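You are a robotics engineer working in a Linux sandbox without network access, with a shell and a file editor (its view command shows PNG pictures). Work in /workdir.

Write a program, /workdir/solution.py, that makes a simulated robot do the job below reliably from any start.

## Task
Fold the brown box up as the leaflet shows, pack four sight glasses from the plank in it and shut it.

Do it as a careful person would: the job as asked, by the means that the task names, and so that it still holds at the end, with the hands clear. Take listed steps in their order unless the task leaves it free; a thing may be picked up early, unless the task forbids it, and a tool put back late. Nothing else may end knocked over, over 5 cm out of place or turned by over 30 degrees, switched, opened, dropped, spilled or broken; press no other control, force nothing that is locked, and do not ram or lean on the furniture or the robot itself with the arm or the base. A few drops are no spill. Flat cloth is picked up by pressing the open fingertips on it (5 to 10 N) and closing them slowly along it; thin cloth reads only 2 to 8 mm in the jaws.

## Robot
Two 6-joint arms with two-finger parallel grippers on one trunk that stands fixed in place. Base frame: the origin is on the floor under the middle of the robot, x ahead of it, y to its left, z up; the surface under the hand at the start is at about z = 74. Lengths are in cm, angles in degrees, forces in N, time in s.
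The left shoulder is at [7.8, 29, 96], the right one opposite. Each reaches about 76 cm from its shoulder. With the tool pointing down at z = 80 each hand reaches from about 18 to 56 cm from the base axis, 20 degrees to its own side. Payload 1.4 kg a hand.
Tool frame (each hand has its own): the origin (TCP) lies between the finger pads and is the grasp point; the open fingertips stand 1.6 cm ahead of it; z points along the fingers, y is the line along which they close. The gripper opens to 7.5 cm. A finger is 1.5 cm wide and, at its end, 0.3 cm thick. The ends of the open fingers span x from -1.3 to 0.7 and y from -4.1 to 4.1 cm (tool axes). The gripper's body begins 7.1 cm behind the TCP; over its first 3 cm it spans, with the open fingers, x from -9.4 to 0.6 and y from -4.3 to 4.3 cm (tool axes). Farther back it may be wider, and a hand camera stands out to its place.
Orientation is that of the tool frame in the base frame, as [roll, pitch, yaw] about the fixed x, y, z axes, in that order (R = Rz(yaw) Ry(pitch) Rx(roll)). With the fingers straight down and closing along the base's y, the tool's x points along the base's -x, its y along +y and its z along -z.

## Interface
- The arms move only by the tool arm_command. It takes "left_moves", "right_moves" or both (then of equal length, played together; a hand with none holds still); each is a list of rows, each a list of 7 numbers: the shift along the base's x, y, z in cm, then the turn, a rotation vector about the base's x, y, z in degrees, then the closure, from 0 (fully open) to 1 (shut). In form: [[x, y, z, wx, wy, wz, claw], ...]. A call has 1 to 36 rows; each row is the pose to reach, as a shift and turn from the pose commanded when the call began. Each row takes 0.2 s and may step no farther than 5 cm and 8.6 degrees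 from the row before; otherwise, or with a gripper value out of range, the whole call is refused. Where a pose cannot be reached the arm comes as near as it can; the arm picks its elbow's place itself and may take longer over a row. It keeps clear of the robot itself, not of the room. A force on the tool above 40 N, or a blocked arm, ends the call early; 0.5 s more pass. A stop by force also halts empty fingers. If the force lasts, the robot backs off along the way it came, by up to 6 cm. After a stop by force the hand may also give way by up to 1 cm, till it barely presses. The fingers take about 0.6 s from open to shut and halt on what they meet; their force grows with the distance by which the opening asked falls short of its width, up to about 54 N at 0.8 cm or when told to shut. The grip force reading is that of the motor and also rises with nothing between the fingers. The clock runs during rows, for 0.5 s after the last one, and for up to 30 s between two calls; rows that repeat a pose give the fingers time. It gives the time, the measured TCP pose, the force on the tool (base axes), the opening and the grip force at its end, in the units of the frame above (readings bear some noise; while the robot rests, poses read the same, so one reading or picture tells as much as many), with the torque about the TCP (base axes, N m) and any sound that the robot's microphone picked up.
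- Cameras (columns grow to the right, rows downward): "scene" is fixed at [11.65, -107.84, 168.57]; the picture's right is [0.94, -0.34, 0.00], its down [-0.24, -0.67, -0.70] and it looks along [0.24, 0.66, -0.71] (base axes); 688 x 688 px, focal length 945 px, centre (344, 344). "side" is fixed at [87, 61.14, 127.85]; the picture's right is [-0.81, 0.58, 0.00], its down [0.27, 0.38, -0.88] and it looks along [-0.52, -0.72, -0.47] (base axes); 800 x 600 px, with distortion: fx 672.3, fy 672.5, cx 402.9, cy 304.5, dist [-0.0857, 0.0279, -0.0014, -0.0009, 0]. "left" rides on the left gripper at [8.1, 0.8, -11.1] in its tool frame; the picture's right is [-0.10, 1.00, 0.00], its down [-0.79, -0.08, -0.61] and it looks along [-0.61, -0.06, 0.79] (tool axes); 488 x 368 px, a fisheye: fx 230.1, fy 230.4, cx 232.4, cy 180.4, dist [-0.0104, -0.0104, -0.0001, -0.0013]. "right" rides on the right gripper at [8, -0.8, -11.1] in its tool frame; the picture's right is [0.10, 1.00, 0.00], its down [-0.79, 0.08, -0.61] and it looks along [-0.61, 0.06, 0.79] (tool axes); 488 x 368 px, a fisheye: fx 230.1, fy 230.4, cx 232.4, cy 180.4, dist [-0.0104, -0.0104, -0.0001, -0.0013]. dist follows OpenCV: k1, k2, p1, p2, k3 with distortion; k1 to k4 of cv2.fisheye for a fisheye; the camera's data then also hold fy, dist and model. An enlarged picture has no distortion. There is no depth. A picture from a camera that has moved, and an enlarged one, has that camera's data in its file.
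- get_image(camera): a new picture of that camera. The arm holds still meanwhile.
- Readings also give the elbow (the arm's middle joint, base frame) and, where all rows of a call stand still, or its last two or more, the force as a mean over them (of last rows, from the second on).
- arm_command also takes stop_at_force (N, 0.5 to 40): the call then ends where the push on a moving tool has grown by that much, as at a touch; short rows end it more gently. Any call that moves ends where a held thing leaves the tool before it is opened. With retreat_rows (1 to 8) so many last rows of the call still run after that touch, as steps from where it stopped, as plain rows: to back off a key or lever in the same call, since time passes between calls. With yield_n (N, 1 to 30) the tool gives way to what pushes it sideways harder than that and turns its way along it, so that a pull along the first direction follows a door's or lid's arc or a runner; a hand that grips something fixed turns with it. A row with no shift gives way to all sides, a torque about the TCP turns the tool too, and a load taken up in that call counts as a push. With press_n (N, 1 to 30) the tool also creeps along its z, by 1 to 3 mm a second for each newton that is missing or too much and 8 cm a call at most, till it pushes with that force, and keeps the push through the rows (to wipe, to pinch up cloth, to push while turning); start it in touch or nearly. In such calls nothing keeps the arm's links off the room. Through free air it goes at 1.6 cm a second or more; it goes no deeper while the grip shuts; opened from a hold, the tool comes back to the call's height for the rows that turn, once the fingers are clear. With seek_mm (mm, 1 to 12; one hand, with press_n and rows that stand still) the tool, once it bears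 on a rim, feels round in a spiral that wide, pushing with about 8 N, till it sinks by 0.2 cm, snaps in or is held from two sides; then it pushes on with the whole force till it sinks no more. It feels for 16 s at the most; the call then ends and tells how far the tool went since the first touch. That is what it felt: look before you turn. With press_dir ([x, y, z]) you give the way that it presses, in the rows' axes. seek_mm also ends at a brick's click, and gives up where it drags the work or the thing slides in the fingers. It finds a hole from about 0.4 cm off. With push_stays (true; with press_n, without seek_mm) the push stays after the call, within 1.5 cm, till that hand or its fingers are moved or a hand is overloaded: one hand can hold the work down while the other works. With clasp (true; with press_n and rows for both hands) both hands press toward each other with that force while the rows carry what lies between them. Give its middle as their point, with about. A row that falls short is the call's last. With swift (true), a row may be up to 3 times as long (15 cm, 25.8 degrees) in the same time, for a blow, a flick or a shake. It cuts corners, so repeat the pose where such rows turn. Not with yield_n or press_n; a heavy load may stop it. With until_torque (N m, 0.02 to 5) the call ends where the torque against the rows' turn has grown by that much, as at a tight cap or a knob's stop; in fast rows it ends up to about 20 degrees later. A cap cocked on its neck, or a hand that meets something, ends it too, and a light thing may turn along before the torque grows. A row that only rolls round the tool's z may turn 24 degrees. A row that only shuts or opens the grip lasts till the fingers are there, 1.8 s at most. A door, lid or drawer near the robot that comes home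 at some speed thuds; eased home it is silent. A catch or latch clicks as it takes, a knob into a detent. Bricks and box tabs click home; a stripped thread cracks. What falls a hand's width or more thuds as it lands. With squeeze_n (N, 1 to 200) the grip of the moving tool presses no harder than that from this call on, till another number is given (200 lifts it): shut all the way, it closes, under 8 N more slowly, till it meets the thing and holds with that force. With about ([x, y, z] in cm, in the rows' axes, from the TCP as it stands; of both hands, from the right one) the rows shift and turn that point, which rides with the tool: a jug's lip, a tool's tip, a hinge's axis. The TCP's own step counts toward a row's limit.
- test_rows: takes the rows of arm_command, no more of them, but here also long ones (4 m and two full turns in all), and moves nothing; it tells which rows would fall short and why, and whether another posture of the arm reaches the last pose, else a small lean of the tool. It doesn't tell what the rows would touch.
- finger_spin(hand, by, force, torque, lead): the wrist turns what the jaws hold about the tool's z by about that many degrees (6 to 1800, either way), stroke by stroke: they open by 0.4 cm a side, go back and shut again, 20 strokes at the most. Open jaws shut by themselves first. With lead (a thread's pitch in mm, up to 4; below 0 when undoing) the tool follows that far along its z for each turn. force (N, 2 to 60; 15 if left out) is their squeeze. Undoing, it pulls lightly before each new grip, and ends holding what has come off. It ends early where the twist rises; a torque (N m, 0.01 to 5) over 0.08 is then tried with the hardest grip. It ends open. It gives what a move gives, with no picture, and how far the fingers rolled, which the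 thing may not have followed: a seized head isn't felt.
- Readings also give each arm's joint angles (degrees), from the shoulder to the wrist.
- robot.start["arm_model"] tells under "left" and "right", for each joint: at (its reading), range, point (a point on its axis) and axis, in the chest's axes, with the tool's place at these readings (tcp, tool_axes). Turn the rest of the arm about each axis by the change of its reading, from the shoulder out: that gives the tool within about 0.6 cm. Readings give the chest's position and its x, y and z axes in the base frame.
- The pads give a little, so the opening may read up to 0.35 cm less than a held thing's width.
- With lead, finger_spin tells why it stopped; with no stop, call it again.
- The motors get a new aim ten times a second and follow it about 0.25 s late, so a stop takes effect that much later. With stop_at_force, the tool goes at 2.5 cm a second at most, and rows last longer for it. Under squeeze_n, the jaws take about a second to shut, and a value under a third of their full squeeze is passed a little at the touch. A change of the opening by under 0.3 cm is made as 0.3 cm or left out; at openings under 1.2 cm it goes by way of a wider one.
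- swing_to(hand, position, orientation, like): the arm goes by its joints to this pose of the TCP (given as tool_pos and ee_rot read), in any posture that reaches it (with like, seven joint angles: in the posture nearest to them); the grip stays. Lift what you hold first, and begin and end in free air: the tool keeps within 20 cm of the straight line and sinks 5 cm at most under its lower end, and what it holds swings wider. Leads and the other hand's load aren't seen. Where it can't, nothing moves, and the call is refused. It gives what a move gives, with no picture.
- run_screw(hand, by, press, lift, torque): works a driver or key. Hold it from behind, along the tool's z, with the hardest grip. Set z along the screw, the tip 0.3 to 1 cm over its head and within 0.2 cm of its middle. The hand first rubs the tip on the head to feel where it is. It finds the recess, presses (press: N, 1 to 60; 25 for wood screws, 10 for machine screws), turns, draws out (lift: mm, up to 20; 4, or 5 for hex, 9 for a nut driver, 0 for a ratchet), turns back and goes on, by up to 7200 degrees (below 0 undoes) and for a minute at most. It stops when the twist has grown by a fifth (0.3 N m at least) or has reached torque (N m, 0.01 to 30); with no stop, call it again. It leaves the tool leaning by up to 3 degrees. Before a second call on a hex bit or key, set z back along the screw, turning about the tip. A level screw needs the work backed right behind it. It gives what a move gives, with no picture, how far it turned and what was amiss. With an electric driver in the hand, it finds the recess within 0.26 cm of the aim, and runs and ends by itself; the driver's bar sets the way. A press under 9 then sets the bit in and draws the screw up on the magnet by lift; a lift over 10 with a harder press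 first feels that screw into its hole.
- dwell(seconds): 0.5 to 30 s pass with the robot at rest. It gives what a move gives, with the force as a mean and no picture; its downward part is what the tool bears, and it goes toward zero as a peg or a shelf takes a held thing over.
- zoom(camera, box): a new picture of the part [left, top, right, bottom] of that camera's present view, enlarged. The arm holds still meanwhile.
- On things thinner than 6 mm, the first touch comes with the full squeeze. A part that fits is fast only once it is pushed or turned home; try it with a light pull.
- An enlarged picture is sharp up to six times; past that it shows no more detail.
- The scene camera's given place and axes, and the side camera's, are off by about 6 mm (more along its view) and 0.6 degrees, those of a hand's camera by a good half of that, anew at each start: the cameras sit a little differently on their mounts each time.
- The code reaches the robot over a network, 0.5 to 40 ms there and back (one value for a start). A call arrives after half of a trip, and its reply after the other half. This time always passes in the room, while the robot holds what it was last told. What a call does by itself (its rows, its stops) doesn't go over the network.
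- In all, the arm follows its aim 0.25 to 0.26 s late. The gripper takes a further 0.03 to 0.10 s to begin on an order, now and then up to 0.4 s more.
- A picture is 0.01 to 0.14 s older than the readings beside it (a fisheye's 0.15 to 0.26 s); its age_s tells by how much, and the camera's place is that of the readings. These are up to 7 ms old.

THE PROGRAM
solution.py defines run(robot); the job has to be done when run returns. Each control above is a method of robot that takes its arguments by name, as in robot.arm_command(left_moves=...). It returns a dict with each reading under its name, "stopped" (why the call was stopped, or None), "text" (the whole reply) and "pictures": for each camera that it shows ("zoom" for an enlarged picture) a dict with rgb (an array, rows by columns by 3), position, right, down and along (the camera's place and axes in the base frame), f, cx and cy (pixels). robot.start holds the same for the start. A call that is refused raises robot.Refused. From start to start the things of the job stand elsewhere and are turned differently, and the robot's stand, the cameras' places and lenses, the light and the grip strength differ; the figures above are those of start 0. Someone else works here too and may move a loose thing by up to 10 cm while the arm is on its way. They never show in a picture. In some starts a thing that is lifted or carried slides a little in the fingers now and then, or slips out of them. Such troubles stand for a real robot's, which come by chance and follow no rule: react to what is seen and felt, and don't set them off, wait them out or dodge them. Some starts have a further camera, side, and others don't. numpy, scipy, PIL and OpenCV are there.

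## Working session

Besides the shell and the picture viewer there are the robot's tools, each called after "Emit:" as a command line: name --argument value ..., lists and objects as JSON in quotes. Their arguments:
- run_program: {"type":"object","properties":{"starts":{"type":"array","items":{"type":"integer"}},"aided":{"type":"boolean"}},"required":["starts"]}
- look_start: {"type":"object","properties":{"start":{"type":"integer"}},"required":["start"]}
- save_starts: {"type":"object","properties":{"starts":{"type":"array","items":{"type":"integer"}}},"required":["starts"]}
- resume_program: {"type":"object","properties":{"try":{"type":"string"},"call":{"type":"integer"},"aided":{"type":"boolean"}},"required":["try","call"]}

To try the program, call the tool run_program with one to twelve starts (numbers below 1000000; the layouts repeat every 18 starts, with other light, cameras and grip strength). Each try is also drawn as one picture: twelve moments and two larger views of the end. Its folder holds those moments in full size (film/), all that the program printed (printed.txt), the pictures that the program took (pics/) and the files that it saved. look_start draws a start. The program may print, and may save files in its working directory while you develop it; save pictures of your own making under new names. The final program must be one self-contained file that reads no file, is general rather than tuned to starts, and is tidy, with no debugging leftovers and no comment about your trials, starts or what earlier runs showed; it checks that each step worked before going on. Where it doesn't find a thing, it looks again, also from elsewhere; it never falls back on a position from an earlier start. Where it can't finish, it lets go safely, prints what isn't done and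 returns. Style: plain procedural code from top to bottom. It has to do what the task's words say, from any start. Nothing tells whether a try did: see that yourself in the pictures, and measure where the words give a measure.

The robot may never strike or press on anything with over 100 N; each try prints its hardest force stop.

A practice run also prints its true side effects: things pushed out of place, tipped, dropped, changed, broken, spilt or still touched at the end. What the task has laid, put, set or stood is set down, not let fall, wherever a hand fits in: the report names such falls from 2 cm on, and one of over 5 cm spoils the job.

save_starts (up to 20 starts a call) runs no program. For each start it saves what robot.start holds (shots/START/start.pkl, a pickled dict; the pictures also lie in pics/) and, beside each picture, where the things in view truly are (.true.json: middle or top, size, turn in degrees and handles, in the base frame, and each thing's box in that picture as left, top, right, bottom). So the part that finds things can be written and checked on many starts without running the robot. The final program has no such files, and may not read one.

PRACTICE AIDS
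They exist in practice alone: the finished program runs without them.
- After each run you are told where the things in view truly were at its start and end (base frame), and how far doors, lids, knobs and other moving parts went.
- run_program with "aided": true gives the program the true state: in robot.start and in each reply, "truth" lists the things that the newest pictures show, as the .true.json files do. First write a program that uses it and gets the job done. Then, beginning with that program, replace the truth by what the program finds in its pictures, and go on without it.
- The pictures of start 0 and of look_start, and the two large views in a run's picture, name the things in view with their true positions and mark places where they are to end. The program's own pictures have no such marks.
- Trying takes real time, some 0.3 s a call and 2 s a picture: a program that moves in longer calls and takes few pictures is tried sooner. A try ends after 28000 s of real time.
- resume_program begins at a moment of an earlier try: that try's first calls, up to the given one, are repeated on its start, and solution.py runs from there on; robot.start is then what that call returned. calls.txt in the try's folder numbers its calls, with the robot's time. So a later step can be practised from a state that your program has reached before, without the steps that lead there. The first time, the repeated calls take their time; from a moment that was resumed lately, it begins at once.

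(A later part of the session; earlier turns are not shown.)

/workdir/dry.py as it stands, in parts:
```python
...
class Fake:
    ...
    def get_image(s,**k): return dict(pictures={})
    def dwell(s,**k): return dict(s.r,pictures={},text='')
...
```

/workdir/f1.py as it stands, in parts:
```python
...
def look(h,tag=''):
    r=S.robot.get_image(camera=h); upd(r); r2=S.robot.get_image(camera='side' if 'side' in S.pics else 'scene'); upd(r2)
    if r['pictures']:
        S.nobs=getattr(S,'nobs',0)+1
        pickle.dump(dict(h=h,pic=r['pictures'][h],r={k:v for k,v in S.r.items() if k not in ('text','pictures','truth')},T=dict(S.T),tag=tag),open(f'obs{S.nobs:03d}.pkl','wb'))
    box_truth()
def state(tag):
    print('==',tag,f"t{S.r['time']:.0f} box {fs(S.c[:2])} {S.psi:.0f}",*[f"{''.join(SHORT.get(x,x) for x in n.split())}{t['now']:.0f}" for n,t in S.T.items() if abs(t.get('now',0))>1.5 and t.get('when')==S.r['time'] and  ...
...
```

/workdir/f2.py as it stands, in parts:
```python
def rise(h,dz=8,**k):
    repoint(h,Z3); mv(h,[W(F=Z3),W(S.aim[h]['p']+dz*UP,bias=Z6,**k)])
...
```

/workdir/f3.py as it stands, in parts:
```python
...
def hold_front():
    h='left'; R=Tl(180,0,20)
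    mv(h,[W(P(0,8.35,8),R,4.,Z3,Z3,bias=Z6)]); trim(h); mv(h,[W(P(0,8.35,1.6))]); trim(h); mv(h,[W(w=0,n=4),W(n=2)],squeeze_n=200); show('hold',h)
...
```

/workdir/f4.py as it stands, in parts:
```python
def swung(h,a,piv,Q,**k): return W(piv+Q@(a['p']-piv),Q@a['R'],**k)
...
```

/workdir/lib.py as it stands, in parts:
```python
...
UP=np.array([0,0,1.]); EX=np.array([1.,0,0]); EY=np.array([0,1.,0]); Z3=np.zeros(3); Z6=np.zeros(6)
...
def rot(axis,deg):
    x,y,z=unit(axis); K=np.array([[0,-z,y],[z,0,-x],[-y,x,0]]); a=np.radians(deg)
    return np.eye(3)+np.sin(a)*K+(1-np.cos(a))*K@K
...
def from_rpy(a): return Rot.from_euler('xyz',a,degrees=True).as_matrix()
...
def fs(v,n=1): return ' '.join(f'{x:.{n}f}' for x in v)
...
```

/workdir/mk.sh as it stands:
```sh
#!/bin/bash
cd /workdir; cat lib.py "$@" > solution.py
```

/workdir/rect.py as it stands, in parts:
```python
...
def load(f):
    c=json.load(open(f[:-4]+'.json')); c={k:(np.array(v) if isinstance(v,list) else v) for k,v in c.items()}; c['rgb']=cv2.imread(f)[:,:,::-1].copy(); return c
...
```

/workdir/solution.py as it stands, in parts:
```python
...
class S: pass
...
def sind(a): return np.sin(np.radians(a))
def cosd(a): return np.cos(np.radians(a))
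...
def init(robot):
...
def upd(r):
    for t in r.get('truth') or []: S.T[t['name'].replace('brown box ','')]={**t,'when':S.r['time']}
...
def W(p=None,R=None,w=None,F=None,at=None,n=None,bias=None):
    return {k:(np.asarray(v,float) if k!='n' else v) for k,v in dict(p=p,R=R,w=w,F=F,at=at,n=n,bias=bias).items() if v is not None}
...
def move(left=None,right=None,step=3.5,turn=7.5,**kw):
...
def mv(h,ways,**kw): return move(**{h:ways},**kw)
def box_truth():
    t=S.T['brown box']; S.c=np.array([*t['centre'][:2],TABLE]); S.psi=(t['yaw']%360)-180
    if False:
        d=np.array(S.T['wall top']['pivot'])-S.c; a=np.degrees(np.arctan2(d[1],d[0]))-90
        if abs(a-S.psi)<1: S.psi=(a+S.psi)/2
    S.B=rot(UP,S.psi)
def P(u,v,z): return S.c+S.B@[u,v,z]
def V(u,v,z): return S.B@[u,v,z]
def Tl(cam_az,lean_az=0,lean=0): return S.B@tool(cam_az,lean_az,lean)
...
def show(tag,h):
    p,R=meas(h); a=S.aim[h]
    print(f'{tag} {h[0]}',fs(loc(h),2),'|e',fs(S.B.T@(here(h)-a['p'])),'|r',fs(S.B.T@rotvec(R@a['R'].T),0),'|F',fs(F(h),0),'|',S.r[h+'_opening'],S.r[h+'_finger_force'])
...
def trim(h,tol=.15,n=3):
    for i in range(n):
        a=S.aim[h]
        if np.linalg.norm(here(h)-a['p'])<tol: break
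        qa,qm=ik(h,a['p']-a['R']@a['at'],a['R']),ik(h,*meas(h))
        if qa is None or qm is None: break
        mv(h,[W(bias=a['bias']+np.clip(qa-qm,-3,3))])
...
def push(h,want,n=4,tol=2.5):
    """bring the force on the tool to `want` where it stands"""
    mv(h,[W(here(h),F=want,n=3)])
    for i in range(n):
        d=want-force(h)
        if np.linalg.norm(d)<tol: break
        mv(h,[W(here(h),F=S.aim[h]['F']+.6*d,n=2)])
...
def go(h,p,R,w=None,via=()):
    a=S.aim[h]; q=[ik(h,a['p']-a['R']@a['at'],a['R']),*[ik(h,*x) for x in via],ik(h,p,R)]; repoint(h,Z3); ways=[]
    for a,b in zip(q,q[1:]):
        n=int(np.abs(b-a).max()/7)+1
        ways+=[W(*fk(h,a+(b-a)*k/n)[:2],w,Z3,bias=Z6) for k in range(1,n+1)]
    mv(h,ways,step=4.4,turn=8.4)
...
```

Emit:
resume_program --try "067_start15" --call 705 --aided true

```text
start 15: the program ran to its end; ended at 762 s after 70 calls; force stops 1, the hardest at 47 N; side effects: none; picture: runs/068_start15/film.png
truly, at the start (base frame, cm): brown box middle [43.7, -16.9, 74.1], turned -174.0 degrees; sight glass middle [48.5, 8.7, 75.8], turned 80.0 degrees; brown box inside top [43.7, -17.1, 74.3], turned -174.0 degrees; sight glass middle [32.5, 8.7, 75.8], turned 0.0 degrees; sight glass middle [56.5, 8.7, 75.8], turned 120.0 degrees; sight glass middle [40.5, 8.7, 75.8], turned 40.0 degrees; plank middle [44.5, 8.7, 74.4], turned -90.0 degrees; brown box right side middle [33.4, -18.0, 74.1], turned to 0.0 degrees (shut 90.0, open 0.0); brown box right front ear middle [32.3, -7.0, 74.1], turned to -0.0 degrees (shut 90.0, open 0.0); brown box inner wall middle [42.1, -1.3, 74.1], turned to 0.0 degrees (shut 90.0, open 0.0); brown box wall top middle [42.3, -3.7, 74.1], turned to -0.0 degrees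 (shut 90.0, open 0.0); brown box front wall middle [42.6, -6.2, 74.1], turned to -0.0 degrees (shut 90.0, open 0.0); brown box right back ear middle [34.5, -28.7, 74.1], turned to 0.0 degrees (shut 90.0, open 0.0); brown box back wall middle [44.8, -27.7, 74.1], turned to -0.0 degrees (shut 90.0, open 0.0); brown box left front ear middle [52.8, -4.9, 74.1], turned to -0.0 degrees (shut 90.0, open 0.0); duster middle [64.8, 21.9, 76.0], its own corners [[53.0, 22.4, 74.1], [65.1, 27.8, 74.1], [76.0, 13.9, 76.5], [72.8, 23.3, 75.8]], 21% lying open
truly, at the end (base frame, cm): brown box middle [38.1, -12.9, 74.2], turned 171.0 degrees; sight glass middle [48.5, 8.7, 75.8], turned 80.0 degrees; brown box inside top [38.1, -13.1, 74.3], turned 171.0 degrees; sight glass middle [32.5, 8.7, 75.8], turned 0.0 degrees; sight glass middle [56.5, 8.7, 75.8], turned 120.0 degrees; sight glass middle [40.5, 8.7, 75.8], turned 40.0 degrees; brown box left lid wing middle [42.6, -35.3, 75.8], turned to 87.1 degrees (shut 90.0, open 0.0); brown box lid middle [35.0, -33.8, 74.1], turned to 0.1 degrees (shut 90.0, open 0.0); brown box lid flap middle [33.6, -42.9, 75.5], turned to 54.3 degrees (shut 90.0, open 0.0); brown box left back ear middle [42.5, -22.4, 76.4], turned to 80.0 degrees (shut 90.0, open 0.0); brown box back wall middle [36.5, -23.6, 74.2], turned to -0.1 degrees (shut 90.0, open 0.0); brown box right lid wing middle [27.0, -32.9, 75.8], turned to 78.2 degrees (shut 90.0, open 0.0); brown box right back ear middle [31.1, -20.5, 76.4], turned to 85.4 degrees (shut 90.0, open 0.0); white plug middle [54.6, -51.5, 74.6], turned -90.0 degrees; brown box left side middle [46.2, -14.1, 76.3], turned to 88.6 degrees (shut 90.0, open 0.0); white plug middle [54.6, -54.5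, 74.6], turned -90.0 degrees
truly, parts that move: brown box right side turns from 90 (shut) to 0 (open) degrees: 0 at the start, 0 to 88.8 on the way, 88.6 at the end; brown box right front ear turns from 90 (shut) to 0 (open) degrees: -0 at the start, -0 to 90 on the way, 89.5 at the end; brown box inner wall turns from 90 (shut) to 0 (open) degrees: 0 at the start, 0 to 100.6 on the way, 99.8 at the end; brown box wall top turns from 90 (shut) to 0 (open) degrees: -0 at the start, -0 to 80.8 on the way, 79.1 at the end; brown box front wall turns from 90 (shut) to 0 (open) degrees: -0 at the start, -0 to 90.5 on the way, 89.4 at the end; brown box right back ear turns from 90 (shut) to 0 (open) degrees: 0 at the start, 0 to 85.6 on the way, 85.4 at the end; brown box back wall turns from 90 (shut) to 0 (open) degrees: -0 at the start, -3.4 to 0.3 on the way, -0.1 at the end; brown box left front ear turns from 90 (shut) to 0 (open) degrees: -0 at the start, -0 to -0 on the way, -0 at the end
 68:6.29/0/23 86:5.65/0/24 98:5.09/0/25 111:4.36/0/22 123:3.43/0/19 132:2.54/1/15 139:2.06/1/17 142:2.08/2/19 88:1.9/0/22
 r -6.30 -21.94 -0.06 |e -2.8 -0.0 0.1 |r 0 6 -0 |F -4 -0 22 | 1.9 0.1
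== flattened t740 box 38.9 -13.1 -8 NLw78 Lt54 FLw54
 62:6.26/0/21 78:5.71/0/17 91:5.09/0/9 102:4.33/0/18 115:3.53/0/16 131:2.54/0/18 140:2.22/0/19 156:1.9/0/27 168:1.98/3/27
 r 3.09 -21.78 -0.45 |e -0.9 0.2 -0.5 |r 0 1 -0 |F -4 3 27 | 1.98 3.1
== flattened t762 box 38.1 -12.9 -9 NLw78 Lt54 FLw87
```

```bash
cd /workdir; cat > /tmp/t.py <<'E'
exec(open('/workdir/lib.py').read())
L=pickle.load(open('/workdir/runs/068_start15/log2.pkl','rb'))
for sent,r,kw in L:
    R=from_rpy(r['right_ee_rot']); p=np.array(r['right_tool_pos'])+1.6*R[:,2]; w=r['right_opening']
    if p[2]>77: continue
    B=rot(UP,-9); c=np.array([39,-13.4,74]) if r['time']<740 else np.array([38.9,-13.1,74])
    a,b=[B.T@(p+s*R[:,1]*w/2-c) for s in (1,-1)]
    if abs(a[0])>abs(b[0]): a,b=b,a
    z=B.T@R[:,2]; print(r['time'],w,'anchor',fs(a[[0,2]],2),'outer',fs(b[[0,2]],2),'T',round(np.degrees(np.arctan2(z[0],-z[2]))),'F',fs(B.T@r['right_contact_force'],0),r['right_finger_force'],(r['stopped'] or '')[:30])
E
python3 /tmp/t.py
```

```text
717.8 7.5 anchor -5.81 1.76 outer -13.13 3.38 T -13 F 1 -1 0 0.1 
718.5 7.5 anchor -5.11 1.34 outer -12.49 2.65 T -10 F 0 -1 0 0.0 
719.2 7.5 anchor -4.89 1.21 outer -12.28 2.47 T -10 F -2 -1 1 0.2 
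719.9 7.5 anchor -4.78 1.09 outer -12.18 2.34 T -10 F 0 -0 0 0.0 
720.6 7.5 anchor -4.75 0.90 outer -12.15 2.15 T -10 F 0 0 1 0.0 
721.4 7.5 anchor -4.71 0.67 outer -12.10 1.92 T -10 F -0 -0 1 0.1 
722.1 7.5 anchor -4.71 0.45 outer -12.10 1.70 T -10 F -1 0 1 0.0 
722.8 7.5 anchor -4.73 0.25 outer -12.12 1.50 T -10 F -1 -1 1 0.0 
723.5 7.5 anchor -4.73 0.11 outer -12.12 1.36 T -10 F -1 -0 1 0.0 
724.2 7.49 anchor -4.67 -0.02 outer -12.06 1.22 T -9 F -0 1 6 0.2 
725.5 7.46 anchor -4.63 -0.15 outer -11.98 1.14 T -10 F -1 2 23 0.0 
726.4 7.46 anchor -4.74 -0.18 outer -12.09 1.09 T -10 F -0 1 24 0.1 
727.3 7.46 anchor -4.68 -0.14 outer -12.03 1.13 T -10 F -1 1 22 0.1 
728.2 6.29 anchor -4.72 -0.14 outer -10.88 1.13 T -12 F -2 2 23 0.1 
729.2 5.65 anchor -4.68 -0.08 outer -9.94 2.00 T -22 F 0 3 24 0.1 
730.6 5.09 anchor -4.79 -0.01 outer -9.15 2.61 T -31 F 3 4 25 0.1 
731.6 4.36 anchor -4.86 0.06 outer -8.29 2.76 T -38 F 5 2 22 0.1 
732.6 3.43 anchor -5.18 0.11 outer -7.78 2.35 T -41 F 3 1 19 0.1 
733.5 2.54 anchor -5.55 0.18 outer -7.49 1.81 T -40 F 4 2 15 0.6 
734.5 2.06 anchor -5.83 0.12 outer -7.53 1.29 T -35 F 2 -0 17 1.2 
735.4 2.08 anchor -6.04 0.03 outer -7.98 0.78 T -21 F 1 0 19 2.0 
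737.0 1.9 anchor -7.52 -0.05 outer -9.38 0.33 T -12 F -4 -0 22 0.1 
742.2 7.5 anchor 3.29 1.90 outer 10.72 2.93 T 8 F -1 1 1 0.1 
742.9 7.5 anchor 4.11 1.34 outer 11.50 2.65 T 10 F -1 0 2 0.1 
743.7 7.5 anchor 4.25 1.13 outer 11.63 2.47 T 10 F 0 0 1 0.1 
744.4 7.5 anchor 4.26 0.92 outer 11.64 2.26 T 10 F -1 -0 1 0.0 
745.1 7.5 anchor 4.29 0.68 outer 11.67 2.02 T 10 F -0 -0 1 0.0 
745.8 7.5 anchor 4.34 0.47 outer 11.72 1.81 T 10 F -0 0 2 0.1 
746.5 7.5 anchor 4.33 0.25 outer 11.71 1.59 T 10 F -0 -0 1 0.1 
747.3 7.5 anchor 4.37 0.12 outer 11.75 1.46 T 10 F -1 -0 4 0.1 
748.0 7.49 anchor 4.35 0.04 outer 11.72 1.39 T 10 F -1 1 7 0.0 
749.1 7.48 anchor 4.27 -0.13 outer 11.64 1.13 T 10 F -2 0 20 0.0 
750.0 6.26 anchor 4.36 -0.14 outer 10.48 1.17 T 12 F 0 1 21 0.1 
751.0 5.71 anchor 4.17 -0.16 outer 9.48 1.93 T 21 F 1 1 17 0.0 
752.1 5.09 anchor 3.68 -0.27 outer 8.11 2.23 T 29 F 5 -0 9 0.0 
753.2 4.33 anchor 3.25 -0.56 outer 6.78 1.95 T 35 F 6 -0 18 0.1 
754.7 3.53 anchor 2.77 -0.82 outer 5.62 1.26 T 36 F 7 -0 16 0.1 
755.7 2.54 anchor 2.87 -0.81 outer 4.96 0.63 T 34 F 4 -0 18 0.1 
756.8 2.22 anchor 2.91 -0.75 outer 4.84 0.34 T 29 F 3 1 19 0.1 
758.2 1.9 anchor 2.99 -0.74 outer 4.82 -0.24 T 15 F -1 3 27 0.0 
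759.3 1.98 anchor 3.48 -0.45 outer 5.45 -0.28 T 5 F -4 3 27 3.1 
```

```bash
cd /workdir; python3 - <<'E'
exec(open('/workdir/lib.py').read())
for i in (1,2,3):
    o=pickle.load(open(f'runs/068_start15/obs00{i}.pkl','rb')); print(o['r']['time'],o['T']['brown box'],o['T']['lid']['centre'],o['T']['lid']['when'])
L=pickle.load(open('/workdir/runs/068_start15/log2.pkl','rb'))
for sent,r,kw in L[:4]+L[22:26]: print(r['time'],r['right_tool_pos'],r['right_ee_rot'],sent['right'][0],r['stopped'])
E
```

```text
715.4 {'name': 'brown box', 'centre': [37.9, -12.9, 74.2], 'size': [16.3, 17.3, 0.3], 'yaw': 171.0, 'tilt': 0, 'foot_top_z': [74.0, 74.3], 'when': 715.4} [34.4, -33.7, 74.1] 715.4
739.5 {'name': 'brown box', 'centre': [38.9, -13.1, 74.2], 'size': [16.3, 17.3, 0.3], 'yaw': 172.0, 'tilt': 0, 'foot_top_z': [74.0, 74.3], 'when': 739.5} [36.0, -34.0, 74.1] 739.5
762.1 {'name': 'brown box', 'centre': [38.1, -12.9, 74.2], 'size': [16.3, 17.3, 0.3], 'yaw': 171.0, 'tilt': 0, 'foot_top_z': [74.0, 74.3], 'when': 762.1} [35.0, -33.8, 74.1] 762.1
716.6 [26.54, -33.47, 85.08] [167.0, -0.1, -98.9] [ 27.05 -33.46  83.  ] None
717.8 [26.59, -33.42, 78.13] [167.5, -0.3, -99.1] [ 27.08 -33.46  75.95] None
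718.5 [27.2, -33.46, 77.57] [169.9, 0.0, -99.2] [ 27.6  -33.55  75.44] None
719.2 [27.4, -33.48, 77.42] [170.3, 0.0, -99.2] [ 27.75 -33.6   75.4 ] None
737.0 [27.59, -33.49, 75.71] [168.4, 0.3, -99.3] [ 30.67 -32.74  72.84] None
739.5 [29.09, -33.56, 83.01] [152.0, 0.1, -99.1] [ 28.43 -33.65  81.71] None
741.1 [41.88, -35.59, 84.91] [-173.0, -0.2, -98.6] [ 43.27 -35.93  83.  ] None
742.2 [42.17, -35.8, 78.0] [-172.1, -0.3, -98.8] [ 43.24 -35.93  75.95] None
```

```bash
cd /workdir
cat > f5.py <<'E'
def hinges(tag):
    for cam in ('side','scene','left'): upd(S.robot.get_image(camera=cam))
    c=(S.c,S.psi,S.B); box_truth(); state(tag); S.c,S.psi,S.B=c
def lidpoint(beta,tl,s,off=.25):
    a=beta+tl; return P(0,-8.68-4.37*cosd(beta)-s*cosd(a)-off*sind(a),.15+4.37*sind(beta)+s*sind(a)-off*cosd(a))
def shut():
    h='right'; hold_front(); a=dict(S.aim['left']); piv=P(0,8.8,0); R=Tl(165,75,45); du=V(2,0,0)
    def pitch(b): return swung('left',a,piv,rot(V(1,0,0),-b))
    go(h,P(2,-37,10),R,0); mv('left',[pitch(13)],turn=3); mv(h,[W(P(2,-34,3.))]); trim(h); mv(h,[W(P(2,-24.5,3.))],step=1.5); hinges('under')
    move(right=[W(du+lidpoint(g,0,12),n=3) for g in (16,22,28)],left=[{**pitch(b),'n':3} for b in (9,4,0)]); hinges('28')
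    mv(h,[W(du+lidpoint(g,0,s)) for g,s in ((40,10),(55,8))],step=1.5); hinges('55')
    mv(h,[W(du+lidpoint(g,l,s),R) for g,l,s in ((70,0,7),(85,0,6),(90,10,6))],step=1.5); hinges('up'); show('',h)
    mv('left',[W(w=3,n=3),W(P(0,8.4,6.5)),W(P(-2,11,7),Tl(180,270,35),0),W(P(-2,9.3,2.5))]); trim('left')
    for l,s in ((25,6.3),(35,6.6),(45,7),(55,8),(65,9),(73,10)):
        mv(h,[W(du+lidpoint(90,l,s),Tl(165,75,45-l/4))],step=.7); trim(h,n=1); hinges(f'L{l}')
    show('',h)
def tuck_in():
    h='right'; du=V(2,0,0)
    mv('left',[W(P(-2,11.5,4)),W(P(-2,11.3,6.6))]); trim('left'); mv('left',[W(P(-2,9,5.6)),W(P(-2,7.2,4.95))],step=.5); trim('left',n=1); hinges('guided'); show('','left')
    for l in (79,84):
        mv(h,[W(du+lidpoint(90,l,10.3))],step=.4); trim(h,n=1); hinges(f'L{l}'); show('',h)
    mv('left',[W(P(-2,11,5.5)),W(P(-2,13,7))],step=1); hinges('left off')
    mv(h,[W(du+lidpoint(90,90,10.6))],step=.4); push(h,10*UP,2); hinges('pressed'); show('',h)
    rise(h,6); hinges('free')
    for i in range(3): S.r=S.robot.dwell(seconds=15); hinges('later')
E
cat > e1.py <<'E'
def run(robot):
    init(robot); look('right'); S.quiet=S.quiet[:7]
    shut()
E
./mk.sh f1.py f2.py f3.py f4.py f5.py e1.py; python3 - <<'E'
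import pickle
d=pickle.load(open('/workdir/runs/068_start15/resume.pkl','rb')); L=pickle.load(open('/workdir/runs/068_start15/log2.pkl','rb')); d.update(L[-1][1]); pickle.dump(d,open('/workdir/runs/900_x/resume.pkl','wb'))
E
sed 's/    shut()/    shut(); tuck_in()/' -i solution.py; python3 dry.py 900; tail -1 runs/068_start15/calls.txt
```

```text
900
775 762.1 s get_image
```

```bash
cd /workdir; ls; wc -l lib.py f*.py e1.py solution.py
```

```text
crop.py
dry.py
e1.py
e2.py
e_compass.py
e_first.py
e_stroke.py
e_sweep.py
f1.py
f2.py
f3.py
f4.py
f5.py
fitcoll.py
fitflex.py
fitk.py
flex.pkl
kin.py
lg.py
lib.py
lib_old.py
log.pkl
log2.pkl
mk.sh
mont.py
pics
rect.py
runs
s1.py
s2.py
s3.py
shots
solution.py
start0
t.py
view
  227 lib.py
   65 f1.py
   39 f2.py
   51 f3.py
   59 f4.py
   25 f5.py
   34 fitcoll.py
   24 fitflex.py
   29 fitk.py
    3 e1.py
  469 solution.py
 1025 total
```

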